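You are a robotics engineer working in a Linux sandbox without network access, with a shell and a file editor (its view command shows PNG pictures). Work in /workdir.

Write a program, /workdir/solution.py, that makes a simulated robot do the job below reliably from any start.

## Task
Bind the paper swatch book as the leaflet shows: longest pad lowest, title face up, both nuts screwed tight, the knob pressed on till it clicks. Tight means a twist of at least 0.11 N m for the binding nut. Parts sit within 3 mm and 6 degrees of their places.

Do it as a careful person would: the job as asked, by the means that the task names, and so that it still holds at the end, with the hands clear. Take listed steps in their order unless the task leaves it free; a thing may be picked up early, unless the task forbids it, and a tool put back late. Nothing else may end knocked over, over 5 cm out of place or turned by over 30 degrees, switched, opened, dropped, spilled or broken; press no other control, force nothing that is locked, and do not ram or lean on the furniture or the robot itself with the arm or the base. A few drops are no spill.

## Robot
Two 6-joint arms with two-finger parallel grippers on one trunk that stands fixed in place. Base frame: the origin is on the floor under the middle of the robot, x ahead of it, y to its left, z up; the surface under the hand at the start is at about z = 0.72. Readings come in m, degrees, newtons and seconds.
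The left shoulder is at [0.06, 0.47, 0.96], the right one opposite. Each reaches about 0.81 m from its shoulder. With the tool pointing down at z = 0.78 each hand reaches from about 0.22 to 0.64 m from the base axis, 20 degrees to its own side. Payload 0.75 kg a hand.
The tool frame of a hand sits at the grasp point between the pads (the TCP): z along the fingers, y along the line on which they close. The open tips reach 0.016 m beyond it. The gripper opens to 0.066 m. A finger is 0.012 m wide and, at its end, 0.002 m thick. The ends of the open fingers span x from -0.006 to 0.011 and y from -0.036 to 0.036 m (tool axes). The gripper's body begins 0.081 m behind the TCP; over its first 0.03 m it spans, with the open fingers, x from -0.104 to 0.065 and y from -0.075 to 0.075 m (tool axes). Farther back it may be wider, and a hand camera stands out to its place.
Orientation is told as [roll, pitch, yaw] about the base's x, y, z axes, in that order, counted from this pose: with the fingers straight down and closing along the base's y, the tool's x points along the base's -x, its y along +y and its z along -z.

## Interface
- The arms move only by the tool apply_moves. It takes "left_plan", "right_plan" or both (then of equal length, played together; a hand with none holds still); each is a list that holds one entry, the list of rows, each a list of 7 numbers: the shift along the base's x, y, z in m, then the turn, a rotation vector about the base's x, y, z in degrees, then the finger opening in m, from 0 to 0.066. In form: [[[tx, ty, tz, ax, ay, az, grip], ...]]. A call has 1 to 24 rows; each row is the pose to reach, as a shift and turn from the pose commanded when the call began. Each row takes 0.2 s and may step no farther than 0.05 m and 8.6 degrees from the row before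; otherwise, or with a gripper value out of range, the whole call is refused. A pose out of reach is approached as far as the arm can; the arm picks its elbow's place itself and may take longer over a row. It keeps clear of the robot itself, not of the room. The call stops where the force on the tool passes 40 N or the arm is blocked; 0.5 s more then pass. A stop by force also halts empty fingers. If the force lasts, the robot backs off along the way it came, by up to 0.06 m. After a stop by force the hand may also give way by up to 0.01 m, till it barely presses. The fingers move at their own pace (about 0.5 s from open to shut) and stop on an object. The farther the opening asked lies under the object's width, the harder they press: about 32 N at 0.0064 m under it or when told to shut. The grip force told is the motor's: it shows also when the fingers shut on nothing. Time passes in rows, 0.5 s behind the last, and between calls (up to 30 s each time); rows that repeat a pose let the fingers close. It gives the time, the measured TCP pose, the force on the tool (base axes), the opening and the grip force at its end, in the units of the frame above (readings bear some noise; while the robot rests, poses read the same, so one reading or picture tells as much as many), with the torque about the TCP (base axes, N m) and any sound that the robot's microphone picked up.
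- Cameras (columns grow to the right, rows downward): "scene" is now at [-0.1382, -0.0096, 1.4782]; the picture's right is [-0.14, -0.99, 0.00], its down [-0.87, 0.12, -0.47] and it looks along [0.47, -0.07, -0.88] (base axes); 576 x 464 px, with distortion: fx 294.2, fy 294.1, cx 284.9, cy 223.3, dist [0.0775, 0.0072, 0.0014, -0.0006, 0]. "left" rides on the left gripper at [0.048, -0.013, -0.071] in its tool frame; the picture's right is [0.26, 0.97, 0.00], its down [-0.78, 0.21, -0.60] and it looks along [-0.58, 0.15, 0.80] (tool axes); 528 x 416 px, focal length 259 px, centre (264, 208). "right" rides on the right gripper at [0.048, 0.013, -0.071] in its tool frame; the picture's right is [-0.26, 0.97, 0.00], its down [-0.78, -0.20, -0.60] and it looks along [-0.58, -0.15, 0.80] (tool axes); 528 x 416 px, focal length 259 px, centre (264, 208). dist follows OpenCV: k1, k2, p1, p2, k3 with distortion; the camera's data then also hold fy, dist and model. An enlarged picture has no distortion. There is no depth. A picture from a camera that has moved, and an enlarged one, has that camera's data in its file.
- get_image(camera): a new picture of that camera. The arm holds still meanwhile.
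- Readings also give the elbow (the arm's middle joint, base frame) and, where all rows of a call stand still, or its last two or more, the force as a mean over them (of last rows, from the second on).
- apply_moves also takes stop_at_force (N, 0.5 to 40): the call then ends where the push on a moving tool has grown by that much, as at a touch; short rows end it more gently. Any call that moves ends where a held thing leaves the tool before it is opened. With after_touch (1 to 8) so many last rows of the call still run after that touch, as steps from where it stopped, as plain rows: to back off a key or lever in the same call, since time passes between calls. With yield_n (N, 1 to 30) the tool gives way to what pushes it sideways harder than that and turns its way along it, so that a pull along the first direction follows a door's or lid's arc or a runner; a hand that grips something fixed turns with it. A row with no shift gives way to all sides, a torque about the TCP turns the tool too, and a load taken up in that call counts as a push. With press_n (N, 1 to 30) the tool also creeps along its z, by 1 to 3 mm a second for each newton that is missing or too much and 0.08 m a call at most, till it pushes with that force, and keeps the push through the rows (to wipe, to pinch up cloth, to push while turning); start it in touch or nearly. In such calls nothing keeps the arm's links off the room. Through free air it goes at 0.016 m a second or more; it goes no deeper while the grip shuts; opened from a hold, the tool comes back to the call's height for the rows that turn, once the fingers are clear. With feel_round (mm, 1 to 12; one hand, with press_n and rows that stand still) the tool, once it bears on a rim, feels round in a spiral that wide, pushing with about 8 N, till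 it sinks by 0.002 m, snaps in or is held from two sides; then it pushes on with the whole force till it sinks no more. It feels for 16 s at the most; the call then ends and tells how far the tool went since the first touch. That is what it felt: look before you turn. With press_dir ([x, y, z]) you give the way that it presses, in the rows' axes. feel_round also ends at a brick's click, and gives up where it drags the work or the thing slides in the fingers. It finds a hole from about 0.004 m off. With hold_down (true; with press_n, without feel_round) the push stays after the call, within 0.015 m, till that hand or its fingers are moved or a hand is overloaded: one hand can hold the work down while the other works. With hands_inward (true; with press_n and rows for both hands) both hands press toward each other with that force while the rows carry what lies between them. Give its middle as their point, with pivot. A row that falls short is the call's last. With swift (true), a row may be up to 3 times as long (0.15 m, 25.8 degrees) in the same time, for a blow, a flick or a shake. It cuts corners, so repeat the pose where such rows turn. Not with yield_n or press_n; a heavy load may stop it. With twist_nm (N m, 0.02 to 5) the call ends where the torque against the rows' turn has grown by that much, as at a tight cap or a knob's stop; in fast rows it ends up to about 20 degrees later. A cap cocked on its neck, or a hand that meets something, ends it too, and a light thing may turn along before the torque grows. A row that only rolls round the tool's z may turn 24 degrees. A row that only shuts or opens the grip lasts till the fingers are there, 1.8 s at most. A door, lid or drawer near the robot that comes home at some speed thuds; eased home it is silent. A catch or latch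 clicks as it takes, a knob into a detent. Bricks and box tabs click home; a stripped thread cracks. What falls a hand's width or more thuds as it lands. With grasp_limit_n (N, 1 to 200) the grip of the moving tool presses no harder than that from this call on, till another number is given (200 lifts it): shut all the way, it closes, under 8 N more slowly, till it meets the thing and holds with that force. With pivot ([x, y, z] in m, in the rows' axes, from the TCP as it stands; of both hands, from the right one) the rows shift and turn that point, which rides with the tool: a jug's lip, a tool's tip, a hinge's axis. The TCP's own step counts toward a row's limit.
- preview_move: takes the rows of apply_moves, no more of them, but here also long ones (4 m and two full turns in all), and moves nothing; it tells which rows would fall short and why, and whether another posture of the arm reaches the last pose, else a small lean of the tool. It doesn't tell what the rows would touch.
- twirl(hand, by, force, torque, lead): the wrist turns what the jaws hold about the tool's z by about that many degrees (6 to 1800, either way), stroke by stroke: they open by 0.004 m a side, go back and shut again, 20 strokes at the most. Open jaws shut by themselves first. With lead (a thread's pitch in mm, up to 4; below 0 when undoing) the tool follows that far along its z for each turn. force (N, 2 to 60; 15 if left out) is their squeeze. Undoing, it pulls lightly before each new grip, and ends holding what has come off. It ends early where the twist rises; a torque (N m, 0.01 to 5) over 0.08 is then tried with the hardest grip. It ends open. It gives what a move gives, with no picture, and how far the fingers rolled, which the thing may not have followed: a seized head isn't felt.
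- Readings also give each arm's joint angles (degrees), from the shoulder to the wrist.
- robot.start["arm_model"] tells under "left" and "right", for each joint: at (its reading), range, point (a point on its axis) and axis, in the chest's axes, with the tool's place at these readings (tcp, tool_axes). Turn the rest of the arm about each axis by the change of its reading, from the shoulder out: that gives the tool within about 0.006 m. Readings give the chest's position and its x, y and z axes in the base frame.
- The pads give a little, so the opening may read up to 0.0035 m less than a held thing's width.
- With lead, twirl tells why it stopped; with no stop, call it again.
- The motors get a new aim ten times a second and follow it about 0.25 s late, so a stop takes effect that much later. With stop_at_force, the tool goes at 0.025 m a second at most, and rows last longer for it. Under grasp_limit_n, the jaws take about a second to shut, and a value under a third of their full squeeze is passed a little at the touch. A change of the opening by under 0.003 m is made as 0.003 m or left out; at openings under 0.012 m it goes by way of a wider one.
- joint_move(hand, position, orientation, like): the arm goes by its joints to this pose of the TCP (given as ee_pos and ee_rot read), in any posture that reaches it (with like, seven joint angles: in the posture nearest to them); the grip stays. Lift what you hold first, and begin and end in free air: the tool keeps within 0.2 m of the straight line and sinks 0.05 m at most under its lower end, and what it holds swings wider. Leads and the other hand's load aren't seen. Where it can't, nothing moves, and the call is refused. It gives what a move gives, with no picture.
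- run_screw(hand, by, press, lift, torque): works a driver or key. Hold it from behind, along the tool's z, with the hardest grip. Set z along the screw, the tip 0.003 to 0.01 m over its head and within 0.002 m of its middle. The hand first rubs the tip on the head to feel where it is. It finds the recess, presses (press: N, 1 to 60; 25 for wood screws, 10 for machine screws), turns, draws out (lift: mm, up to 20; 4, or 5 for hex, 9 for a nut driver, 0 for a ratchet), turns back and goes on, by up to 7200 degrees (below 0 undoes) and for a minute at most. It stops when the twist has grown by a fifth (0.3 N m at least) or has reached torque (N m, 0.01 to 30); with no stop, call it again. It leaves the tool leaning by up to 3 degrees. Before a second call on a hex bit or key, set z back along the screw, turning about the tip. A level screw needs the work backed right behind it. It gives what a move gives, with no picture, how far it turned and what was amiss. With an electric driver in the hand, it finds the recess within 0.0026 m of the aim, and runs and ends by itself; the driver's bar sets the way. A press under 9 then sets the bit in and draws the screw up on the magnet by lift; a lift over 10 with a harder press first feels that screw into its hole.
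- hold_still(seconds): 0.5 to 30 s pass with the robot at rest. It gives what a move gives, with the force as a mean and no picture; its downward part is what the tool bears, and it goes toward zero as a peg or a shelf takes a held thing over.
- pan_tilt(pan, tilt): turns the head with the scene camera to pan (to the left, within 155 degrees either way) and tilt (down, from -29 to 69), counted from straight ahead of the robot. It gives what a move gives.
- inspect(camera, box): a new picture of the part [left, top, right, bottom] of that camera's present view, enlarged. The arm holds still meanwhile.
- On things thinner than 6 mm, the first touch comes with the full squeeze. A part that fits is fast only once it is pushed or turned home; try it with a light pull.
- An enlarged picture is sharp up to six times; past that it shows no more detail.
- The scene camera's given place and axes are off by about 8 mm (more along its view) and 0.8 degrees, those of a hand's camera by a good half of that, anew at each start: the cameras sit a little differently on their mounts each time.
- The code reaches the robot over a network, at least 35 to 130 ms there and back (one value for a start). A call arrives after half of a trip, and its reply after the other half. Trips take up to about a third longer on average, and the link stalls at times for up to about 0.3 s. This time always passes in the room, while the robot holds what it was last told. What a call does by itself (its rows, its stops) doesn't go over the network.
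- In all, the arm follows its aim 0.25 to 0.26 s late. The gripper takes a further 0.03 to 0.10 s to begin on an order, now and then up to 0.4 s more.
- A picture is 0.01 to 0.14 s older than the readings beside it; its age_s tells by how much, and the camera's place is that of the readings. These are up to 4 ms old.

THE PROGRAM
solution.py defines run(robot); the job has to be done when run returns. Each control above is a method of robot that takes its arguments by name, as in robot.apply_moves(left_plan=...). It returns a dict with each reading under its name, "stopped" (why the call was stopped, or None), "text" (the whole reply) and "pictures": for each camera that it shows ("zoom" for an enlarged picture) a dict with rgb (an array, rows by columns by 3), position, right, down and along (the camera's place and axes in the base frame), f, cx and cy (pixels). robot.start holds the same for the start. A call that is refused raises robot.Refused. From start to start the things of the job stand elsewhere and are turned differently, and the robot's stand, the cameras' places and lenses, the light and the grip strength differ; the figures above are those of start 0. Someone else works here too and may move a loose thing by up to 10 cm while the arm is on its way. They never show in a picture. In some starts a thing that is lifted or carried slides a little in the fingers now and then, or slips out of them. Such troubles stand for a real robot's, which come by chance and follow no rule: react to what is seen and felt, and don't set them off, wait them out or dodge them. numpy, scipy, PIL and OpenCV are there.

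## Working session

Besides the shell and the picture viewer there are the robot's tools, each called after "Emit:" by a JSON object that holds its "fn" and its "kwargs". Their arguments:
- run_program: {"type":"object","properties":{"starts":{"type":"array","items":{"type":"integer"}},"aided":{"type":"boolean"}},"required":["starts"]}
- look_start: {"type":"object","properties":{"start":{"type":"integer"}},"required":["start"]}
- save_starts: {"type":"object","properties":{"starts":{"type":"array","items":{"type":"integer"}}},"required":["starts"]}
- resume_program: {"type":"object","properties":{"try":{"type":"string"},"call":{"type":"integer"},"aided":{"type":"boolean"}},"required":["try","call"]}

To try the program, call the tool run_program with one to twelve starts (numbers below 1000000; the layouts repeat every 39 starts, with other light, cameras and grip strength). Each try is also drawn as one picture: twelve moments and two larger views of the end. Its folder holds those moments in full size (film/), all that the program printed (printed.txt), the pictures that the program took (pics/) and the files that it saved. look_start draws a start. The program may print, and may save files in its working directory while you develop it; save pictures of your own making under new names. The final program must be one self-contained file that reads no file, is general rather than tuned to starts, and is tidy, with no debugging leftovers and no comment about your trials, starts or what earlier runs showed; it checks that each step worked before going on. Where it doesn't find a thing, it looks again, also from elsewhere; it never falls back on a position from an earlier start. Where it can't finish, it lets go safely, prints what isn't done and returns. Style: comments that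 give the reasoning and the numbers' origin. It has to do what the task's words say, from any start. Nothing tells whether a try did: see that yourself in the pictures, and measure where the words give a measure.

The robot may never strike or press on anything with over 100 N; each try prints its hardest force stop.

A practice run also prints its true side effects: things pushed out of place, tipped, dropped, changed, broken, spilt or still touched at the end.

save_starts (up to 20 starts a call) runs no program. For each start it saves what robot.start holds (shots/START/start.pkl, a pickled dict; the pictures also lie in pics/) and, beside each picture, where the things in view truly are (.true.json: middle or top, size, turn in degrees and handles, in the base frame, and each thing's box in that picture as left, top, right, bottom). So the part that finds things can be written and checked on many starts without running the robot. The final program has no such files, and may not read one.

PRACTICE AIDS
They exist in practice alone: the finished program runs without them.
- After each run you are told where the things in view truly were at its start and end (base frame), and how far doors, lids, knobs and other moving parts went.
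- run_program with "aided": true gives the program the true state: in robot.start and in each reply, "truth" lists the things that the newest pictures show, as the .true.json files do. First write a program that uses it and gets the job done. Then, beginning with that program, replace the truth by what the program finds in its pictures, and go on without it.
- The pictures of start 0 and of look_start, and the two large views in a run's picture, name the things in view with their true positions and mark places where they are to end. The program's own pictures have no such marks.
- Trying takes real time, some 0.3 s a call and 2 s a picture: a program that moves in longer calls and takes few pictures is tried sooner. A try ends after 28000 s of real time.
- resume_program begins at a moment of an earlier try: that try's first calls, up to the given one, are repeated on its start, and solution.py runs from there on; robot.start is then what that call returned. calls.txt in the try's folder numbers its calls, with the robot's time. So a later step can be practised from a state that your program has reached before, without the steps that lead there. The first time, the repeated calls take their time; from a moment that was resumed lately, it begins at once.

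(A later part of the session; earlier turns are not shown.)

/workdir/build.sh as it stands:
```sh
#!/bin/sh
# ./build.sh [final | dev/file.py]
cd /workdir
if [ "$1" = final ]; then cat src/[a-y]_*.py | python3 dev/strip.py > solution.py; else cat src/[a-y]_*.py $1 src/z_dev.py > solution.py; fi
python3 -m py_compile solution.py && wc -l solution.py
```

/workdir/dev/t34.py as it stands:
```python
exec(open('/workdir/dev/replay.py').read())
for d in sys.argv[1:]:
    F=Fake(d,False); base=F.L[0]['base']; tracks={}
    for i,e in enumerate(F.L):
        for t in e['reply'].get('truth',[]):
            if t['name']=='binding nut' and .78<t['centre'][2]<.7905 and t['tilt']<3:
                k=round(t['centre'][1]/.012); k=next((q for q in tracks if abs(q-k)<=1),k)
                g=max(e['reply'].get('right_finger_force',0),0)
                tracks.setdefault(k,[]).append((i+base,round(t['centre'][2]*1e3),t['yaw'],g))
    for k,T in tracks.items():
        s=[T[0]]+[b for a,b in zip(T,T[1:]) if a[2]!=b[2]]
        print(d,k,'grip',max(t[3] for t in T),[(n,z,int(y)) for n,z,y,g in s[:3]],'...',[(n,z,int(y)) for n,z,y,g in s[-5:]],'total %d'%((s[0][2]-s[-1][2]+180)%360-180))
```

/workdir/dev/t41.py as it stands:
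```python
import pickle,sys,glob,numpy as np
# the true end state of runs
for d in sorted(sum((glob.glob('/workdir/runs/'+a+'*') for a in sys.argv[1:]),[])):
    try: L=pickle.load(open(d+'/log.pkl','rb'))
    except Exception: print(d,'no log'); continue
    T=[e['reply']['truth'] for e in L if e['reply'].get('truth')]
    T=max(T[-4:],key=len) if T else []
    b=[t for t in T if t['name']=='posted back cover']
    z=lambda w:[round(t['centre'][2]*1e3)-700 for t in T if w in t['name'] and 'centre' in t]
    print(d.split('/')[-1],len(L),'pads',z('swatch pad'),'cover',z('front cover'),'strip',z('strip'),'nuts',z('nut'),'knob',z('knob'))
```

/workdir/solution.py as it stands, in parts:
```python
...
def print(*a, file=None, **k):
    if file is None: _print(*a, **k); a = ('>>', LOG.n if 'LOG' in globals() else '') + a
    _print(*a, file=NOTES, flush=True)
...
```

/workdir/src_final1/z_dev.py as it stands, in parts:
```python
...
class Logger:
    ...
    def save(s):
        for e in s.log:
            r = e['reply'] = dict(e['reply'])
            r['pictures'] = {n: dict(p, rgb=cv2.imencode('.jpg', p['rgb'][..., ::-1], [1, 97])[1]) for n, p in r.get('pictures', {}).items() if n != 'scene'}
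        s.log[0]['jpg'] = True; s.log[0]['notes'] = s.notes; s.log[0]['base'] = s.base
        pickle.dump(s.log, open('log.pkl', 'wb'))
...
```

```bash
cd /workdir; for s in 10 13 65 59; do python3 dev/t34.py 064_start$s | sed 's/\[.*\]//'; grep twist runs/064_start$s/notes.txt; done; for s in 13 65; do grep -B3 -A6 "lie flat" runs/064_start$s/notes.txt | cut -c1-170; done; python3 dev/t41.py 064_start65 064_start59
```

```text
064_start10 -13 grip 21.6  total 1
064_start10 -16 grip 21.6  total 4
633 twist [ 1.4 4.4 16.4 14.8]
849 twist [ 6.6 5.3 15.3 18.6]
064_start13 -5 grip 23.0  total 1
064_start13 -8 grip 23.0  total 6
718 twist [-1.3 9.9 10.6 4.2]
931 twist [ 7.8 11.3 12.8 1.2]
064_start65 -1 grip 32.9  total 20
064_start65 -3 grip 32.8  total 16
849 twist [ 7.6 17.4 17.8 8.1]
1093 twist [ 7.7 7.9 15. 21.5]
064_start59 -1 grip 26.1  total 13
064_start59 -3 grip 25.6  total 13
731 twist [ 4.7 0.6 14.5 14.8]
988 twist [2. 9.3 8.3 4.5]
445 caught front  [ 1.2  1. -12.2] -13.7mm [1.7, 2.1, 7.1]
447 down front  [0.7 0.7 4.4] 3.0mm [1.1, 0.4, 4.6]
450 seated front  0.88 [0.2 0.3 2.2|1.1 -2.8 -0.3]
>> 450 the front cover does not seem to lie flat in its place; trying again
460 search front  [511.0 -80.0 772.7|-0.0 -0.0 -1.0] 3
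460 fitted front 
460 plan spine  l(570,138,743 y-1|x1 h0 l20 lo-2.5 o66 c0.0) l(358,51,743 y-1|x1 h0 l20 lo-2.5 o66 c0.0)
466 confirm spine  [570.3 137.7 743.1|-0.0 -0.0 -1.1] 1.00
468 confirm spine  [570.3 137.6 742.6|-0.0 -0.0 -1.1] 0.96
470 confirm spine  [570.3 137.7 742.4|-0.0 -0.0 -1.2] 0.83
475 entered front  True [-0.4 -0.4 -6.8] [-5.3, -6.6, 2.5]
477 down front  [1. 0.8 4.2] 2.8mm [0.3, 1.0, 1.0]
480 seated front  0.90 [0.7 0.4 5.2|3.0 -5.1 0.1]
>> 480 the front cover does not seem to lie flat in its place; trying again
490 search front  [523.3 -25.7 781.5|0.5 -10.1 -0.3] 3
490 plan front  r(523,-26,782 y-0|x-20 h0 l30 lo-1.0 o66 c0.0) r(521,-24,772 y0|x-20 h0 l30 lo-1.0 o66 c0.1)
494 confirm front  [520.9 -24.6 777.6|-3.1 -11.6 -1.1] 0.58
496 confirm front  [521.3 -23.8 772.1|-0.3 -5.5 -0.0] 0.80
498 confirm front  [521.3 -23.8 772.2|-0.4 -4.1 0.2] 0.85
500 grip front  51.0mm [-0.6 2.1 1.8|-0.1 1.4 0.8]
064_start59 1047 pads [37, 41, 45, 49, 53, 57, 61, 65, 69] cover [72] strip [75] nuts [83, 83] knob [44]
064_start65 1143 pads [37, 41, 45, 49, 53, 57, 61, 65, 69] cover [72] strip [75] nuts [83] knob [44]
```

```bash
cd /workdir; ./build.sh final; cp solution.py dev/final2.py; rm -rf src_final2; cp -r src src_final2; diff dev/final1.py solution.py; grep -nE "note\(|pickle|open\(|truth" solution.py; python3 - <<'E'
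import random
random.seed(29); L=list(range(39)); random.shuffle(L)
S=[l+39*random.randrange(3,25000) for l in L]
for i in range(0,39,12): print(S[i:i+12],L[i:i+12])
E
```

```text
1798 solution.py
33a34
> FREE_RUN = 5.9 * MM                      # the part of that way before it bears on the strip
1293c1294
<             hold = hold_of(0, 0, -lean, 4 * MM, 9 * MM)
---
>             hold = hold_of(0, 0, -lean, 4 * MM, 12 * MM)     # as much finger ahead of the nut's axis as behind it
1679c1680
<         while part.screwed < THREAD - PITCH / 4:
---
>         while part.screwed + PITCH * (start - end) / (2 * np.pi) < FREE_RUN:
1681c1682,1687
<         # Halfway round, the fingers close across the arm, where it gives way easily: both then press alike.
---
>         # On a tight nut one finger may roll while the other slips: 40 degrees are 5 mm, which the pads still allow.
>         # Halfway round they close across the arm, where it gives way easily, so both press alike. The twist rises
>         # and falls about every 30 degrees of slip; staggered ends sample its peak, which is what tightens.
>         spans = [np.clip(middle + DEG * (np.array([25, -15]) - 7.5 * i), end, start) for i in range(4)]
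>         while part.screwed < THREAD:
>             stroke(*spans[1])
1683,1689c1689
<         last = min(middle + 35 * DEG, start), max(middle - 25 * DEG, end)
<         twist = 0
<         for _ in range(3):
<             stroke(start, end)
<             twist = max(twist, np.mean([stroke(*last) - stroke(*last, grip=False) for _ in range(4)]))
<             if twist > 1.1 * TIGHT:
<                 break
---
>         twists = np.mean([[stroke(*span) - stroke(*span, grip=False) for span in spans] for _ in range(3)], 0)
1691c1691
<         if twist < 0.03:
---
>         if twists.mean() < 0.035:
1692a1693
>         twist = twists.max()
1761c1762
<             if not arm.opening:
---
>             if not arm.opening and arm.reading("grip_width") > MM:       # empty ones might wedge between the posts
[525041, 603944, 659167, 183750, 961569, 392569, 967198, 382628, 750368, 904848, 824608, 602523] [23, 29, 28, 21, 24, 34, 37, 38, 8, 9, 31, 12]
[507835, 789855, 126900, 934388, 469410, 177909, 337601, 191821, 880045, 435489, 88610, 705677] [16, 27, 33, 26, 6, 30, 17, 19, 10, 15, 2, 11]
[508567, 208826, 530570, 799035, 837604, 544518, 596401, 359566, 789240, 842783, 199061, 410376] [7, 20, 14, 3, 1, 0, 13, 25, 36, 32, 5, 18]
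[952792, 893455, 811664] [22, 4, 35]
```

Emit:
{"fn": "run_program", "kwargs": {"starts": [525041,603944,659167,183750,961569,392569,967198,382628,750368,904848,824608,602523]}}

```text
start 525041: the program ran to its end; ended at 1823 s after 1062 calls; force stops 0; side effects: none; picture: runs/065_start525041/film.png
truly, at the start (base frame, m): swatch pad middle [0.391, 0.097, 0.741], turned -90.0 degrees; swatch pad middle [0.387, -0.259, 0.741], turned -90.0 degrees; swatch pad middle [0.383, -0.435, 0.741], turned -90.0 degrees; swatch pad middle [0.379, 0.185, 0.741], turned -90.0 degrees; swatch pad middle [0.375, 0.009, 0.741], turned -90.0 degrees; swatch pad middle [0.371, -0.347, 0.741], turned -90.0 degrees; swatch pad middle [0.553, 0.185, 0.741], turned -90.0 degrees; swatch pad middle [0.557, 0.009, 0.741], turned -90.0 degrees; swatch pad middle [0.561, -0.347, 0.741], turned -90.0 degrees; front cover middle [0.566, -0.259, 0.74], turned -90.0 degrees; spine strip middle [0.57, 0.097, 0.74], turned -90.0 degrees; binding nut middle [0.491, 0.133, 0.735], turned -115.0 degrees; binding nut middle [0.636, -0.395, 0.726], turned -21.0 degrees; pull knob middle [0.628, -0.444, 0.728], turned -168.0 degrees; posted back cover middle [0.44, -0.125, 0.758], turned -90.0 degrees; swatch kit board middle [0.46, -0.125, 0.729], turned -90.0 degrees
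truly, at the end (base frame, m): swatch pad middle [0.454, -0.125, 0.737], turned -90.0 degrees; swatch pad middle [0.458, -0.126, 0.741], turned -90.0 degrees; swatch pad middle [0.462, -0.126, 0.745], turned -90.0 degrees; swatch pad middle [0.466, -0.125, 0.749], turned -90.0 degrees; swatch pad middle [0.47, -0.125, 0.753], turned -90.0 degrees; swatch pad middle [0.486, -0.124, 0.769], turned -92.0 degrees; front cover middle [0.491, -0.124, 0.772], turned -92.0 degrees; spine strip middle [0.513, -0.125, 0.775], turned -91.0 degrees; binding nut middle [0.513, -0.14, 0.783], turned -116.0 degrees; pull knob middle [0.366, -0.125, 0.744], turned 34.0 degrees; posted back cover middle [0.439, -0.125, 0.758], turned -90.0 degrees; swatch kit board middle [0.459, -0.125, 0.729], turned -90.0 degrees
truly, parts that move: embossing roller carrier plate slides from 0 (shut) to 250 (open) mm: 0 at the start, 0 to 0 on the way, 0 at the end
The first nut is down. Twist: 0.16 N m by the motors, 0.18 N m by the grip.
The second nut is down. Twist: 0.26 N m by the motors, 0.18 N m by the grip.
The swatch book is bound.

start 603944: the program ran to its end; ended at 1727 s after 994 calls; force stops 0; side effects: none; picture: runs/065_start603944/film.png
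truly, at the start (base frame, m): swatch pad middle [0.391, 0.097, 0.741], turned -90.0 degrees; swatch pad middle [0.387, -0.259, 0.741], turned -90.0 degrees; swatch pad middle [0.383, -0.435, 0.741], turned -90.0 degrees; swatch pad middle [0.379, 0.185, 0.741], turned -90.0 degrees; swatch pad middle [0.375, 0.009, 0.741], turned -90.0 degrees; swatch pad middle [0.371, -0.347, 0.741], turned -90.0 degrees; swatch pad middle [0.553, 0.185, 0.741], turned -90.0 degrees; swatch pad middle [0.557, 0.009, 0.741], turned -90.0 degrees; swatch pad middle [0.561, -0.347, 0.741], turned -90.0 degrees; front cover middle [0.566, -0.259, 0.74], turned -90.0 degrees; spine strip middle [0.57, 0.097, 0.74], turned -90.0 degrees; binding nut middle [0.63, -0.402, 0.726], turned -22.0 degrees; binding nut middle [0.571, -0.099, 0.735], turned -35.0 degrees; pull knob middle [0.49, -0.257, 0.737], turned -122.0 degrees; posted back cover middle [0.44, -0.125, 0.758], turned -90.0 degrees; swatch kit board middle [0.46, -0.125, 0.729], turned -90.0 degrees
truly, at the end (base frame, m): swatch pad middle [0.456, -0.127, 0.737], turned -89.0 degrees; swatch pad middle [0.46, -0.126, 0.741], turned -89.0 degrees; swatch pad middle [0.464, -0.125, 0.745], turned -90.0 degrees; swatch pad middle [0.467, -0.125, 0.749], turned -90.0 degrees; swatch pad middle [0.471, -0.124, 0.753], turned -90.0 degrees; swatch pad middle [0.475, -0.124, 0.757], turned -91.0 degrees; swatch pad middle [0.479, -0.125, 0.761], turned -90.0 degrees; swatch pad middle [0.483, -0.125, 0.765], turned -90.0 degrees; swatch pad middle [0.487, -0.125, 0.769], turned -91.0 degrees; front cover middle [0.492, -0.124, 0.772], turned -91.0 degrees; spine strip middle [0.514, -0.125, 0.775], turned -91.0 degrees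; binding nut middle [0.514, -0.11, 0.783], turned -34.0 degrees; binding nut middle [0.514, -0.14, 0.783], turned -78.0 degrees; pull knob middle [0.367, -0.125, 0.744], turned 134.0 degrees; posted back cover middle [0.44, -0.125, 0.758], turned -90.0 degrees; swatch kit board middle [0.461, -0.125, 0.729], turned -90.0 degrees
truly, parts that move: embossing roller carrier plate slides from 0 (shut) to 250 (open) mm: 0 at the start, 0 to 0 on the way, 0 at the end
the spine strip is no longer between the fingers; trying again
the spine strip is not where it was seen; trying again
The first nut is down. Twist: 0.20 N m by the motors, 0.19 N m by the grip.
The second nut is down. Twist: 0.21 N m by the motors, 0.19 N m by the grip.
The swatch book is bound.

start 659167: the program ran to its end; ended at 1855 s after 1047 calls; force stops 0; side effects: none; picture: runs/065_start659167/film.png
truly, at the start (base frame, m): swatch pad middle [0.341, 0.147, 0.741], turned -90.0 degrees; swatch pad middle [0.337, -0.209, 0.741], turned -90.0 degrees; swatch pad middle [0.333, -0.385, 0.741], turned -90.0 degrees; swatch pad middle [0.329, 0.235, 0.741], turned -90.0 degrees; swatch pad middle [0.325, 0.059, 0.741], turned -90.0 degrees; swatch pad middle [0.321, -0.297, 0.741], turned -90.0 degrees; swatch pad middle [0.503, 0.235, 0.741], turned -90.0 degrees; swatch pad middle [0.507, 0.059, 0.741], turned -90.0 degrees; swatch pad middle [0.511, -0.297, 0.741], turned -90.0 degrees; front cover middle [0.516, -0.209, 0.74], turned -90.0 degrees; spine strip middle [0.52, 0.147, 0.74], turned -90.0 degrees; binding nut middle [0.593, 0.133, 0.726], turned 87.0 degrees; binding nut middle [0.6, 0.09, 0.726], turned 129.0 degrees; pull knob middle [0.637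, -0.22, 0.728], turned 44.0 degrees; posted back cover middle [0.39, -0.075, 0.758], turned -90.0 degrees; swatch kit board middle [0.41, -0.075, 0.729], turned -90.0 degrees
truly, at the end (base frame, m): swatch pad middle [0.405, -0.076, 0.737], turned -90.0 degrees; swatch pad middle [0.41, -0.075, 0.741], turned -90.0 degrees; swatch pad middle [0.414, -0.076, 0.745], turned -90.0 degrees; swatch pad middle [0.418, -0.075, 0.749], turned -91.0 degrees; swatch pad middle [0.422, -0.075, 0.753], turned -90.0 degrees; swatch pad middle [0.426, -0.075, 0.757], turned -90.0 degrees; swatch pad middle [0.434, -0.074, 0.765], turned -91.0 degrees; swatch pad middle [0.438, -0.075, 0.769], turned -91.0 degrees; front cover middle [0.443, -0.074, 0.772], turned -91.0 degrees; binding nut middle [0.464, -0.09, 0.783], turned 36.0 degrees; pull knob middle [0.317, -0.075, 0.744], turned -18.0 degrees; posted back cover middle [0.39, -0.075, 0.758], turned -90.0 degrees; swatch kit board middle [0.411, -0.075, 0.729], turned -90.0 degrees
truly, parts that move: embossing roller carrier plate slides from 0 (shut) to 250 (open) mm: 0 at the start, 0 to 0 on the way, 0 at the end
the front cover does not seem to lie flat in its place; trying again
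The first nut is down. Twist: 0.21 N m by the motors, 0.14 N m by the grip.
The second nut is down. Twist: 0.14 N m by the motors, 0.14 N m by the grip.
The swatch book is bound.

start 183750: the program ran to its end; ended at 1814 s after 1067 calls; force stops 0; side effects: none; picture: runs/065_start183750/film.png
truly, at the start (base frame, m): swatch pad middle [0.391, 0.147, 0.741], turned -90.0 degrees; swatch pad middle [0.387, -0.209, 0.741], turned -90.0 degrees; swatch pad middle [0.383, -0.385, 0.741], turned -90.0 degrees; swatch pad middle [0.379, 0.235, 0.741], turned -90.0 degrees; swatch pad middle [0.375, 0.059, 0.741], turned -90.0 degrees; swatch pad middle [0.371, -0.297, 0.741], turned -90.0 degrees; swatch pad middle [0.553, 0.235, 0.741], turned -90.0 degrees; swatch pad middle [0.557, 0.059, 0.741], turned -90.0 degrees; swatch pad middle [0.561, -0.297, 0.741], turned -90.0 degrees; front cover middle [0.566, -0.209, 0.74], turned -90.0 degrees; spine strip middle [0.57, 0.147, 0.74], turned -90.0 degrees; binding nut middle [0.51, 0.114, 0.735], turned -117.0 degrees; pull knob middle [0.487, -0.143, 0.737], turned 57.0 degrees; posted back cover middle [0.44, -0.075, 0.758], turned -90.0 degrees; swatch kit board middle [0.46, -0.075, 0.729], turned -90.0 degrees
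truly, at the end (base frame, m): swatch pad middle [0.455, -0.074, 0.737], turned -91.0 degrees; swatch pad middle [0.459, -0.074, 0.741], turned -91.0 degrees; swatch pad middle [0.463, -0.074, 0.745], turned -91.0 degrees; swatch pad middle [0.483, -0.074, 0.765], turned -91.0 degrees; swatch pad middle [0.487, -0.074, 0.769], turned -92.0 degrees; front cover middle [0.492, -0.074, 0.772], turned -91.0 degrees; spine strip middle [0.513, -0.075, 0.775], turned 89.0 degrees; binding nut middle [0.514, -0.06, 0.783], turned -103.0 degrees; pull knob middle [0.367, -0.075, 0.744], turned -18.0 degrees; posted back cover middle [0.44, -0.075, 0.758], turned -90.0 degrees
truly, parts that move: embossing roller carrier plate slides from 0 (shut) to 250 (open) mm: 0 at the start, 0 to 0 on the way, 0 at the end
The first nut is down. Twist: 0.14 N m by the motors, 0.19 N m by the grip.
The second nut is down. Twist: 0.18 N m by the motors, 0.19 N m by the grip.
The swatch book is bound.

start 961569: the program ran to its end; ended at 1734 s after 983 calls; force stops 0; side effects: none; picture: runs/065_start961569/film.png
truly, at the start (base frame, m): swatch pad middle [0.341, 0.147, 0.741], turned -90.0 degrees; swatch pad middle [0.337, -0.209, 0.741], turned -90.0 degrees; swatch pad middle [0.333, -0.385, 0.741], turned -90.0 degrees; swatch pad middle [0.329, 0.235, 0.741], turned -90.0 degrees; swatch pad middle [0.325, 0.059, 0.741], turned -90.0 degrees; swatch pad middle [0.321, -0.297, 0.741], turned -90.0 degrees; swatch pad middle [0.503, 0.235, 0.741], turned -90.0 degrees; swatch pad middle [0.507, 0.059, 0.741], turned -90.0 degrees; swatch pad middle [0.511, -0.297, 0.741], turned -90.0 degrees; front cover middle [0.516, -0.209, 0.74],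 turned -90.0 degrees; spine strip middle [0.52, 0.147, 0.74], turned -90.0 degrees; binding nut middle [0.58, 0.164, 0.726], turned 176.0 degrees; binding nut middle [0.385, -0.132, 0.735], turned 64.0 degrees; pull knob middle [0.538, -0.437, 0.737], turned -174.0 degrees; posted back cover middle [0.39, -0.075, 0.758], turned -90.0 degrees; swatch kit board middle [0.41, -0.075, 0.729], turned -90.0 degrees
truly, at the end (base frame, m): swatch pad middle [0.405, -0.075, 0.737], turned -90.0 degrees; swatch pad middle [0.409, -0.075, 0.741], turned -90.0 degrees; swatch pad middle [0.413, -0.075, 0.745], turned -90.0 degrees; swatch pad middle [0.417, -0.075, 0.749], turned -90.0 degrees; swatch pad middle [0.421, -0.075, 0.753], turned -90.0 degrees; swatch pad middle [0.425, -0.075, 0.757], turned -90.0 degrees; swatch pad middle [0.429, -0.074, 0.761], turned -91.0 degrees; swatch pad middle [0.433, -0.075, 0.765], turned -90.0 degrees; swatch pad middle [0.437, -0.075, 0.769], turned -90.0 degrees; front cover middle [0.442, -0.075, 0.772], turned -90.0 degrees; spine strip middle [0.464, -0.075, 0.775], turned -90.0 degrees; binding nut middle [0.464, -0.06, 0.783], turned 134.0 degrees; binding nut middle [0.464, -0.09, 0.783], turned -58.0 degrees; pull knob middle [0.317, -0.075, 0.744], turned 129.0 degrees; posted back cover middle [0.39, -0.075, 0.758], turned -90.0 degrees; swatch kit board middle [0.41, -0.074, 0.729], turned -90.0 degrees
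truly, parts that move: embossing roller carrier plate slides from 0 (shut) to 250 (open) mm: 0 at the start, 0 to 0 on the way, 0 at the end
The first nut is down. Twist: 0.13 N m by the motors, 0.14 N m by the grip.
The second nut is down. Twist: 0.17 N m by the motors, 0.14 N m by the grip.
The swatch book is bound.

start 392569: the program ran to its end; ended at 1739 s after 1025 calls; force stops 0; side effects: none; picture: runs/065_start392569/film.png
truly, at the start (base frame, m): swatch pad middle [0.391, 0.097, 0.741], turned -90.0 degrees; swatch pad middle [0.387, -0.259, 0.741], turned -90.0 degrees; swatch pad middle [0.383, -0.435, 0.741], turned -90.0 degrees; swatch pad middle [0.379, 0.185, 0.741], turned -90.0 degrees; swatch pad middle [0.375, 0.009, 0.741], turned -90.0 degrees; swatch pad middle [0.371, -0.347, 0.741], turned -90.0 degrees; swatch pad middle [0.553, 0.185, 0.741], turned -90.0 degrees; swatch pad middle [0.557, 0.009, 0.741], turned -90.0 degrees; swatch pad middle [0.561, -0.347, 0.741], turned -90.0 degrees; front cover middle [0.566, -0.259, 0.74], turned -90.0 degrees; spine strip middle [0.57, 0.097, 0.74], turned -90.0 degrees; binding nut middle [0.646, -0.218, 0.726], turned -164.0 degrees; pull knob middle [0.512, -0.486, 0.737], turned 58.0 degrees; posted back cover middle [0.44, -0.125, 0.758], turned -90.0 degrees; swatch kit board middle [0.46, -0.125, 0.729], turned -90.0 degrees
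truly, at the end (base frame, m): swatch pad middle [0.454, -0.124, 0.737], turned -91.0 degrees; swatch pad middle [0.458, -0.125, 0.741], turned -91.0 degrees; swatch pad middle [0.462, -0.124, 0.745], turned -91.0 degrees; swatch pad middle [0.466, -0.124, 0.749], turned -91.0 degrees; swatch pad middle [0.47, -0.124, 0.753], turned -91.0 degrees; swatch pad middle [0.474, -0.125, 0.757], turned -90.0 degrees; swatch pad middle [0.478, -0.124, 0.761], turned -91.0 degrees; swatch pad middle [0.482, -0.125, 0.765], turned -90.0 degrees; swatch pad middle [0.486, -0.124, 0.769], turned -91.0 degrees; front cover middle [0.491, -0.124, 0.772], turned -91.0 degrees; spine strip middle [0.513, -0.125, 0.775], turned -90.0 degrees; pull knob middle [0.367, -0.125, 0.744], turned 58.0 degrees; posted back cover middle [0.44, -0.125, 0.758], turned -90.0 degrees; swatch kit board middle [0.46, -0.125, 0.729], turned -90.0 degrees
truly, parts that move: embossing roller carrier plate slides from 0 (shut) to 250 (open) mm: 0 at the start, 0 to 0 on the way, 0 at the end
The first nut is down. Twist: 0.11 N m by the motors, 0.15 N m by the grip.
The second nut is down. Twist: 0.18 N m by the motors, 0.15 N m by the grip.
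The swatch book is bound.

start 967198: the program ran to its end; ended at 1581 s after 909 calls; force stops 0; side effects: none; picture: runs/065_start967198/film.png
truly, at the start (base frame, m): swatch pad middle [0.391, 0.097, 0.741], turned -90.0 degrees; swatch pad middle [0.387, -0.259, 0.741], turned -90.0 degrees; swatch pad middle [0.383, -0.435, 0.741], turned -90.0 degrees; swatch pad middle [0.379, 0.185, 0.741], turned -90.0 degrees; swatch pad middle [0.375, 0.009, 0.741], turned -90.0 degrees; swatch pad middle [0.371, -0.347, 0.741], turned -90.0 degrees; swatch pad middle [0.553, 0.185, 0.741], turned -90.0 degrees; swatch pad middle [0.557, 0.009, 0.741], turned -90.0 degrees; swatch pad middle [0.561, -0.347, 0.741], turned -90.0 degrees; front cover middle [0.566, -0.259, 0.74], turned -90.0 degrees; spine strip middle [0.57, 0.097, 0.74], turned -90.0 degrees; binding nut middle [0.442, -0.179, 0.735], turned 18.0 degrees; binding nut middle [0.629, -0.266, 0.726], turned -92.0 degrees; pull knob middle [0.476, -0.444, 0.737], turned -105.0 degrees; posted back cover middle [0.44, -0.125, 0.758], turned -90.0 degrees; swatch kit board middle [0.46, -0.125, 0.729], turned -90.0 degrees
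truly, at the end (base frame, m): swatch pad middle [0.455, -0.126, 0.737], turned -90.0 degrees; swatch pad middle [0.459, -0.125, 0.741], turned -90.0 degrees; swatch pad middle [0.463, -0.126, 0.745], turned -90.0 degrees; swatch pad middle [0.467, -0.125, 0.749], turned -90.0 degrees; swatch pad middle [0.471, -0.125, 0.753], turned -90.0 degrees; swatch pad middle [0.475, -0.125, 0.757], turned -90.0 degrees; swatch pad middle [0.479, -0.126, 0.761], turned -90.0 degrees; swatch pad middle [0.482, -0.125, 0.765], turned -91.0 degrees; swatch pad middle [0.486, -0.125, 0.769], turned -91.0 degrees; front cover middle [0.491, -0.125, 0.772], turned -92.0 degrees; spine strip middle [0.513, -0.125, 0.775], turned -90.0 degrees; pull knob middle [0.366, -0.126, 0.744], turned -94.0 degrees; posted back cover middle [0.439, -0.126, 0.758], turned -90.0 degrees; swatch kit board middle [0.46, -0.125, 0.729], turned -90.0 degrees
truly, parts that move: embossing roller carrier plate slides from 0 (shut) to 250 (open) mm: 0 at the start, 0 to 0 on the way, 0 at the end
The first nut is down. Twist: 0.20 N m by the motors, 0.19 N m by the grip.
the second nut is not where it was seen; trying again
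The second nut is down. Twist: 0.21 N m by the motors, 0.18 N m by the grip.
The swatch book is bound.

start 382628: the program ran to its end; ended at 1599 s after 941 calls; force stops 0; side effects: none; picture: runs/065_start382628/film.png
truly, at the start (base frame, m): swatch pad middle [0.341, 0.047, 0.741], turned -90.0 degrees; swatch pad middle [0.337, -0.309, 0.741], turned -90.0 degrees; swatch pad middle [0.333, -0.485, 0.741], turned -90.0 degrees; swatch pad middle [0.329, 0.135, 0.741], turned -90.0 degrees; swatch pad middle [0.325, -0.041, 0.741], turned -90.0 degrees; swatch pad middle [0.321, -0.397, 0.741], turned -90.0 degrees; swatch pad middle [0.503, 0.135, 0.741], turned -90.0 degrees; swatch pad middle [0.507, -0.041, 0.741], turned -90.0 degrees; swatch pad middle [0.511, -0.397, 0.741], turned -90.0 degrees; front cover middle [0.516, -0.309, 0.74], turned -90.0 degrees; spine strip middle [0.52, 0.047, 0.74], turned -90.0 degrees; binding nut middle [0.577, 0.072, 0.726], turned 33.0 degrees; binding nut middle [0.598, -0.105, 0.726], turned -46.0 degrees; pull knob middle [0.484, -0.253, 0.737], turned 150.0 degrees; posted back cover middle [0.39, -0.175, 0.758], turned -90.0 degrees; swatch kit board middle [0.41, -0.175, 0.729], turned -90.0 degrees
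truly, at the end (base frame, m): swatch pad middle [0.405, -0.175, 0.737], turned -90.0 degrees; swatch pad middle [0.409, -0.174, 0.741], turned -91.0 degrees; swatch pad middle [0.413, -0.175, 0.745], turned -91.0 degrees; swatch pad middle [0.417, -0.174, 0.749], turned -91.0 degrees; swatch pad middle [0.421, -0.174, 0.753], turned -91.0 degrees; swatch pad middle [0.425, -0.175, 0.757], turned -90.0 degrees; swatch pad middle [0.429, -0.175, 0.761], turned -90.0 degrees; swatch pad middle [0.433, -0.175, 0.765], turned -91.0 degrees; swatch pad middle [0.437, -0.174, 0.769], turned -91.0 degrees; front cover middle [0.442, -0.175, 0.772], turned -91.0 degrees; spine strip middle [0.464, -0.175, 0.775], turned -90.0 degrees; binding nut middle [0.464, -0.161, 0.783], turned 100.0 degrees; binding nut middle [0.464, -0.191, 0.783], turned -178.0 degrees; pull knob middle [0.317, -0.175, 0.744], turned 59.0 degrees; posted back cover middle [0.39, -0.175, 0.758], turned -90.0 degrees; swatch kit board middle [0.41, -0.175, 0.729], turned -90.0 degrees
truly, parts that move: embossing roller carrier plate slides from 0 (shut) to 250 (open) mm: 0 at the start, 0 to 0 on the way, 0 at the end
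The first nut is down. Twist: 0.15 N m by the motors, 0.12 N m by the grip.
The second nut is down. Twist: 0.18 N m by the motors, 0.12 N m by the grip.
The swatch book is bound.

start 750368: the program ran to its end; ended at 1797 s after 998 calls; force stops 0; side effects: none; picture: runs/065_start750368/film.png
truly, at the start (base frame, m): swatch pad middle [0.341, 0.147, 0.741], turned -90.0 degrees; swatch pad middle [0.337, -0.209, 0.741], turned -90.0 degrees; swatch pad middle [0.333, -0.385, 0.741], turned -90.0 degrees; swatch pad middle [0.329, 0.235, 0.741], turned -90.0 degrees; swatch pad middle [0.325, 0.059, 0.741], turned -90.0 degrees; swatch pad middle [0.321, -0.297, 0.741], turned -90.0 degrees; swatch pad middle [0.503, 0.235, 0.741], turned -90.0 degrees; swatch pad middle [0.507, 0.059, 0.741], turned -90.0 degrees; swatch pad middle [0.511, -0.297, 0.741], turned -90.0 degrees; front cover middle [0.516, -0.209, 0.74], turned -90.0 degrees; spine strip middle [0.52, 0.147, 0.74], turned -90.0 degrees; binding nut middle [0.585, 0.109, 0.726], turned -94.0 degrees; binding nut middle [0.415, -0.143, 0.735], turned -150.0 degrees; pull knob middle [0.575, -0.057, 0.728], turned -138.0 degrees; posted back cover middle [0.39, -0.075, 0.758], turned -90.0 degrees; swatch kit board middle [0.41, -0.075, 0.729], turned -90.0 degrees
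truly, at the end (base frame, m): swatch pad middle [0.406, -0.076, 0.737], turned -90.0 degrees; swatch pad middle [0.41, -0.076, 0.741], turned -90.0 degrees; swatch pad middle [0.414, -0.076, 0.745], turned -90.0 degrees; swatch pad middle [0.418, -0.075, 0.749], turned -90.0 degrees; swatch pad middle [0.421, -0.074, 0.753], turned -91.0 degrees; swatch pad middle [0.425, -0.074, 0.757], turned -91.0 degrees; swatch pad middle [0.429, -0.075, 0.761], turned -91.0 degrees; swatch pad middle [0.433, -0.074, 0.765], turned -91.0 degrees; swatch pad middle [0.437, -0.075, 0.769], turned -91.0 degrees; front cover middle [0.442, -0.075, 0.772], turned -91.0 degrees; spine strip middle [0.464, -0.075, 0.775], turned -90.0 degrees; binding nut middle [0.465, -0.061, 0.783], turned -144.0 degrees; pull knob middle [0.318, -0.075, 0.744], turned 102.0 degrees; posted back cover middle [0.391, -0.076, 0.758], turned -90.0 degrees; swatch kit board middle [0.41, -0.075, 0.729], turned -90.0 degrees
truly, parts that move: embossing roller carrier plate slides from 0 (shut) to 250 (open) mm: 0 at the start, 0 to 0 on the way, 0 at the end
the front cover does not seem to lie flat in its place; trying again
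the fingers closed to 34.2 mm on the front cover; trying again
The first nut is down. Twist: 0.22 N m by the motors, 0.19 N m by the grip.
The second nut is down. Twist: 0.23 N m by the motors, 0.19 N m by the grip.
The swatch book is bound.

start 904848: the program ran to its end; ended at 1603 s after 960 calls; force stops 0; side effects: none; picture: runs/065_start904848/film.png
truly, at the start (base frame, m): swatch pad middle [0.391, 0.097, 0.741], turned -90.0 degrees; swatch pad middle [0.387, -0.259, 0.741], turned -90.0 degrees; swatch pad middle [0.383, -0.435, 0.741], turned -90.0 degrees; swatch pad middle [0.379, 0.185, 0.741], turned -90.0 degrees; swatch pad middle [0.375, 0.009, 0.741], turned -90.0 degrees; swatch pad middle [0.371, -0.347, 0.741], turned -90.0 degrees; swatch pad middle [0.553, 0.185, 0.741], turned -90.0 degrees; swatch pad middle [0.557, 0.009, 0.741], turned -90.0 degrees; swatch pad middle [0.561, -0.347, 0.741], turned -90.0 degrees; front cover middle [0.566, -0.259, 0.74], turned -90.0 degrees; spine strip middle [0.57, 0.097, 0.74], turned -90.0 degrees; binding nut middle [0.569, -0.163, 0.735], turned -81.0 degrees; binding nut middle [0.564, -0.044, 0.735], turned 111.0 degrees; pull knob middle [0.517, -0.469, 0.737], turned -144.0 degrees; posted back cover middle [0.44, -0.125, 0.758], turned -90.0 degrees; swatch kit board middle [0.46, -0.125, 0.729], turned -90.0 degrees
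truly, at the end (base frame, m): swatch pad middle [0.455, -0.126, 0.737], turned -90.0 degrees; swatch pad middle [0.459, -0.125, 0.741], turned -90.0 degrees; swatch pad middle [0.463, -0.126, 0.745], turned -90.0 degrees; swatch pad middle [0.467, -0.125, 0.749], turned -90.0 degrees; swatch pad middle [0.471, -0.125, 0.753], turned -91.0 degrees; swatch pad middle [0.475, -0.125, 0.757], turned -91.0 degrees; swatch pad middle [0.479, -0.126, 0.761], turned -91.0 degrees; swatch pad middle [0.483, -0.125, 0.765], turned -91.0 degrees; swatch pad middle [0.487, -0.125, 0.769], turned -91.0 degrees; front cover middle [0.492, -0.125, 0.772], turned -91.0 degrees; spine strip middle [0.513, -0.125, 0.775], turned -91.0 degrees; binding nut middle [0.514, -0.111, 0.783], turned -151.0 degrees; binding nut middle [0.514, -0.141, 0.783], turned 35.0 degrees; pull knob middle [0.367, -0.125, 0.744], turned -143.0 degrees; posted back cover middle [0.44, -0.125, 0.758], turned -90.0 degrees; swatch kit board middle [0.46, -0.125, 0.729], turned -90.0 degrees
truly, parts that move: embossing roller carrier plate slides from 0 (shut) to 250 (open) mm: 0 at the start, 0 to 0 on the way, 0 at the end
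The first nut is down. Twist: 0.21 N m by the motors, 0.19 N m by the grip.
The second nut is down. Twist: 0.17 N m by the motors, 0.19 N m by the grip.
The swatch book is bound.

start 824608: the program ran to its end; ended at 1854 s after 1092 calls; force stops 0; side effects: none; picture: runs/065_start824608/film.png
truly, at the start (base frame, m): swatch pad middle [0.391, 0.147, 0.741], turned -90.0 degrees; swatch pad middle [0.387, -0.209, 0.741], turned -90.0 degrees; swatch pad middle [0.383, -0.385, 0.741], turned -90.0 degrees; swatch pad middle [0.379, 0.235, 0.741], turned -90.0 degrees; swatch pad middle [0.375, 0.059, 0.741], turned -90.0 degrees; swatch pad middle [0.371, -0.297, 0.741], turned -90.0 degrees; swatch pad middle [0.553, 0.235, 0.741], turned -90.0 degrees; swatch pad middle [0.557, 0.059, 0.741], turned -90.0 degrees; swatch pad middle [0.561, -0.297, 0.741], turned -90.0 degrees; front cover middle [0.566, -0.209, 0.74], turned -90.0 degrees; spine strip middle [0.57, 0.147, 0.74], turned -90.0 degrees; binding nut middle [0.629, -0.047, 0.726], turned -144.0 degrees; binding nut middle [0.477, -0.291, 0.735], turned 89.0 degrees; pull knob middle [0.56, -0.364, 0.737], turned -131.0 degrees; posted back cover middle [0.44, -0.075, 0.758], turned -90.0 degrees; swatch kit board middle [0.46, -0.075, 0.729], turned -90.0 degrees
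truly, at the end (base frame, m): swatch pad middle [0.455, -0.076, 0.737], turned -90.0 degrees; swatch pad middle [0.459, -0.076, 0.741], turned -90.0 degrees; swatch pad middle [0.463, -0.076, 0.745], turned -90.0 degrees; swatch pad middle [0.467, -0.076, 0.749], turned -90.0 degrees; swatch pad middle [0.471, -0.075, 0.753], turned -90.0 degrees; swatch pad middle [0.475, -0.076, 0.757], turned -90.0 degrees; swatch pad middle [0.479, -0.075, 0.761], turned -90.0 degrees; swatch pad middle [0.483, -0.075, 0.765], turned -90.0 degrees; swatch pad middle [0.487, -0.075, 0.769], turned -90.0 degrees; front cover middle [0.492, -0.075, 0.772], turned -91.0 degrees; spine strip middle [0.514, -0.075, 0.775], turned 89.0 degrees; binding nut middle [0.514, -0.061, 0.783], turned 164.0 degrees; binding nut middle [0.514, -0.091, 0.783], turned -111.0 degrees; pull knob middle [0.367, -0.075, 0.744], turned -102.0 degrees; posted back cover middle [0.44, -0.075, 0.758], turned -90.0 degrees
truly, parts that move: embossing roller carrier plate slides from 0 (shut) to 250 (open) mm: 0 at the start, 0 to 0 on the way, 0 at the end
the 142 mm pad is no longer between the fingers; trying again
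the 134 mm pad is no longer between the fingers; trying again
the right arm was stopped in row 2 (right hand): the held thing left the tool; the commanded pose is now the measured one; trying again
The first nut is down. Twist: 0.15 N m by the motors, 0.14 N m by the grip.
The second nut is down. Twist: 0.19 N m by the motors, 0.14 N m by the grip.
The swatch book is bound.

start 602523: the program ran to its end; ended at 1727 s after 987 calls; force stops 0; side effects: none; picture: runs/065_start602523/film.png
truly, at the start (base frame, m): swatch pad middle [0.341, 0.147, 0.741], turned -90.0 degrees; swatch pad middle [0.337, -0.209, 0.741], turned -90.0 degrees; swatch pad middle [0.333, -0.385, 0.741], turned -90.0 degrees; swatch pad middle [0.329, 0.235, 0.741], turned -90.0 degrees; swatch pad middle [0.325, 0.059, 0.741], turned -90.0 degrees; swatch pad middle [0.321, -0.297, 0.741], turned -90.0 degrees; swatch pad middle [0.503, 0.235, 0.741], turned -90.0 degrees; swatch pad middle [0.507, 0.059, 0.741], turned -90.0 degrees; swatch pad middle [0.511, -0.297, 0.741], turned -90.0 degrees; front cover middle [0.516, -0.209, 0.74], turned -90.0 degrees; spine strip middle [0.52, 0.147, 0.74], turned -90.0 degrees; binding nut middle [0.498, 0.314, 0.726], turned -177.0 degrees; binding nut middle [0.473, 0.108, 0.735], turned 38.0 degrees; pull knob middle [0.577, -0.07, 0.728], turned -162.0 degrees; posted back cover middle [0.39, -0.075, 0.758], turned -90.0 degrees; swatch kit board middle [0.41, -0.075, 0.729], turned -90.0 degrees
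truly, at the end (base frame, m): swatch pad middle [0.405, -0.075, 0.737], turned -90.0 degrees; swatch pad middle [0.409, -0.075, 0.741], turned -90.0 degrees; swatch pad middle [0.413, -0.075, 0.745], turned -90.0 degrees; swatch pad middle [0.417, -0.074, 0.749], turned -91.0 degrees; swatch pad middle [0.421, -0.074, 0.753], turned -91.0 degrees; swatch pad middle [0.425, -0.075, 0.757], turned -91.0 degrees; swatch pad middle [0.428, -0.075, 0.761], turned -91.0 degrees; swatch pad middle [0.433, -0.074, 0.765], turned -91.0 degrees; swatch pad middle [0.437, -0.075, 0.769], turned -91.0 degrees; front cover middle [0.442, -0.074, 0.772], turned -91.0 degrees; spine strip middle [0.463, -0.075, 0.775], turned -91.0 degrees; binding nut middle [0.464, -0.09, 0.783], turned -126.0 degrees; pull knob middle [0.317, -0.074, 0.744], turned 80.0 degrees; posted back cover middle [0.39, -0.075, 0.758], turned -90.0 degrees; swatch kit board middle [0.41, -0.075, 0.729], turned -90.0 degrees
truly, parts that move: embossing roller carrier plate slides from 0 (shut) to 250 (open) mm: 0 at the start, 0 to 0 on the way, 0 at the end
the front cover does not seem to lie flat in its place; trying again
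The first nut is down. Twist: 0.18 N m by the motors, 0.19 N m by the grip.
The second nut is down. Twist: 0.22 N m by the motors, 0.19 N m by the grip.
The swatch book is bound.
```

```bash
cd /workdir; cat > dev/ends.py <<'E'
import sys,glob,json,os,numpy as np
from PIL import Image, ImageDraw
ds=sorted(glob.glob('/workdir/runs/%s_*'%sys.argv[1])); W=Image.new('RGB',(4*400,3*315))
for i,d in enumerate(ds):
    best=None
    fs=sorted(glob.glob(d+'/pics/*.json'),key=lambda f:int(os.path.basename(f).split('_')[0]))
    fs=[f for f in fs if 'scene' not in f and 'true' not in f]
    # the posts' place: from the last zooms on the second nut; simply show the last plain hand picture that looks at the nuts
    for f in fs[-int(sys.argv[2]):][:1]: best=f
    im=Image.open(best[:-5]+'.png').convert('RGB').resize((400,315)); ImageDraw.Draw(im).text((3,3),d.split('start')[1]+' '+os.path.basename(best),fill='red')
    W.paste(im,(i%4*400,i//4*315))
W.save('/workdir/v.png')
E
ls runs/065_start392569/pics | sort -n | grep png | tail -12 | tr '\n' ' '; ls runs/065_start392569/film; python3 -c "
from PIL import Image; import glob
print(Image.open('runs/065_start392569/film.png').size, Image.open(sorted(glob.glob('runs/065_start392569/film/*'))[-1]).size)"
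```

```text
837_right.png 844_zoom.png 852_zoom.png 866_zoom.png 869_zoom.png 871_zoom.png 1040_right.png 1046_right.png 1049_right.png 1053_zoom.png 1064_zoom.png 1075_right.png 00_0s.png
01_70s.png
02_104s.png
03_169s.png
04_273s.png
05_381s.png
06_602s.png
07_798s.png
08_985s.png
09_1217s.png
10_1425s.png
11_1739s.png
(1280, 1000) (640, 400)
```

View /workdir/runs/065_start392569/film.png

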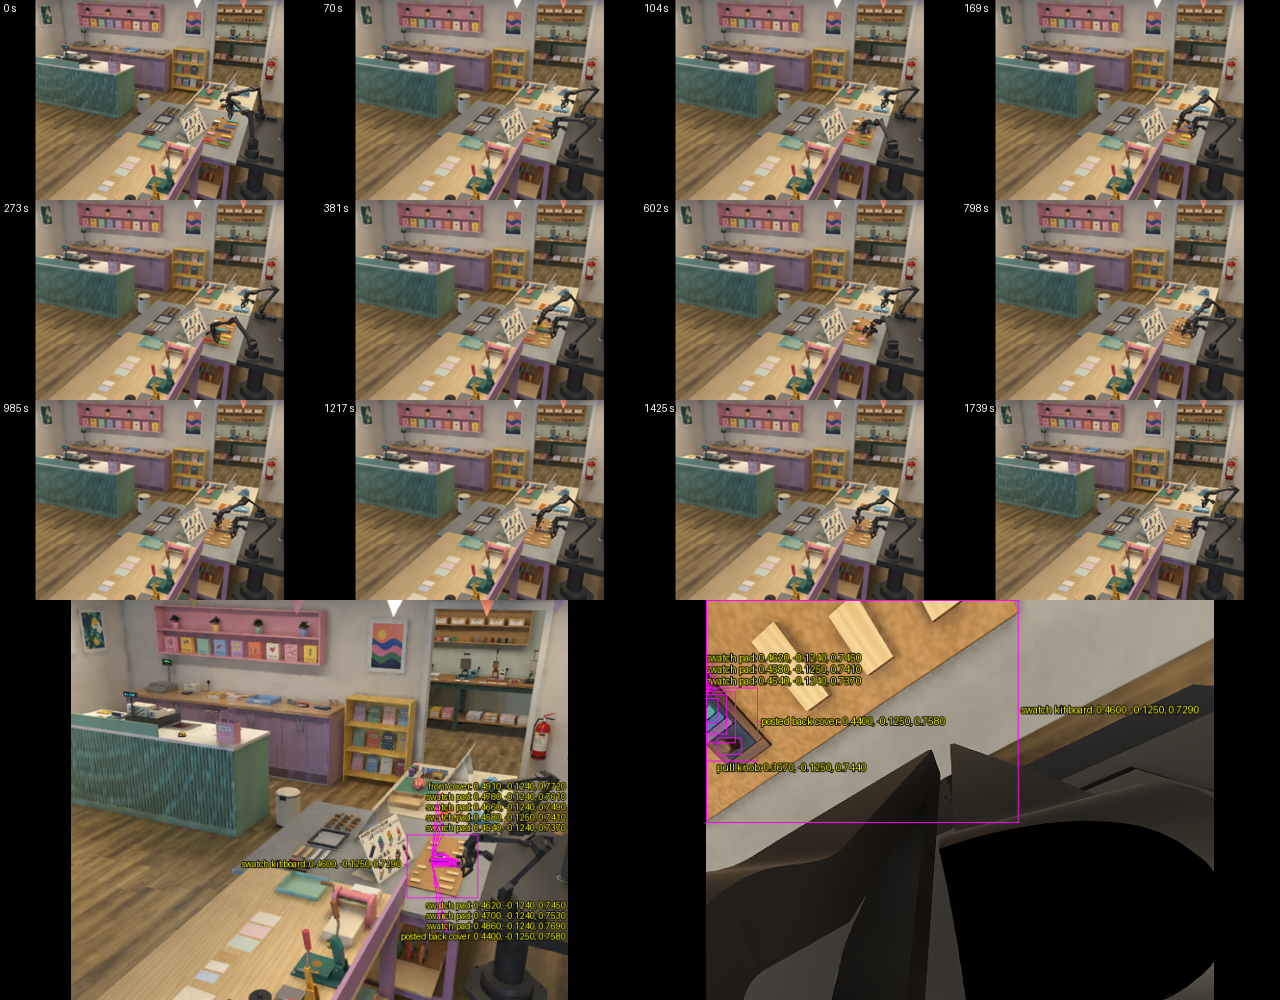

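```bash
cd /workdir; cat > dev/ends.py <<'E'
import sys,glob,json,os,numpy as np,re
from PIL import Image, ImageDraw
ds=sorted(glob.glob('/workdir/runs/%s_*'%sys.argv[1])); W=Image.new('RGB',(4*400,3*300))
for i,d in enumerate(ds):
    fs=sorted([f for f in glob.glob(d+'/pics/*.json') if 'scene' not in f and 'true' not in f],key=lambda f:int(os.path.basename(f).split('_')[0]))
    ns=[int(os.path.basename(f).split('_')[0]) for f in fs]
    k=max(j for j in range(1,len(ns)) if ns[j]-ns[j-1]>90)      # first picture after the last long run of strokes
    c=json.load(open(fs[k-1])); js=[json.load(open(f)) for f in fs[k-3:k]]
    # the second nut: where the three last zooms' centres meet
    A=np.zeros((3,3)); b=np.zeros(3)
    for j in js:
        w,h=Image.open(fs[k-1][:-5]+'.png').size
        r=np.array(j['along'])+np.array(j['right'])*(w/2-j['cx'])/j['f']+np.array(j['down'])*(h/2-j['cy'])/j['f']; r/=np.linalg.norm(r)
        M=np.eye(3)-np.outer(r,r); A+=M; b+=M@np.array(j['position'])
    P=np.linalg.solve(A,b); P[1]+=.015; P[2]=.778; best=None
    for f in fs[k:]:
        j=json.load(open(f)); v=P-np.array(j['position']); z=v@j['along']
        if z<.03: continue
        u=np.array([j['cx']+j['f']*(v@j['right'])/z,j['cy']+j['f']*(v@j['down'])/z]); w,h=Image.open(f[:-5]+'.png').size; s=j['f']/z
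        m=min(u[0],w-u[0],u[1],h-u[1])/s
        if m>0 and (best is None or min(m,.025)*s>best[0]): best=(min(m,.025)*s,f,u,s)
    if best:
        _,f,u,s=best; im=Image.open(f[:-5]+'.png').convert('RGB').crop([int(x) for x in (u[0]-.06*s,u[1]-.045*s,u[0]+.06*s,u[1]+.045*s)]).resize((400,300),Image.LANCZOS)
    else: im=Image.new('RGB',(400,300)); f='none'
    ImageDraw.Draw(im).text((3,3),d.split('start')[1]+' '+os.path.basename(f),fill='red'); W.paste(im,(i%4*400,i//4*300))
W.save('/workdir/v.png')
E
python3 dev/ends.py 065
```

```text
(no output)
```

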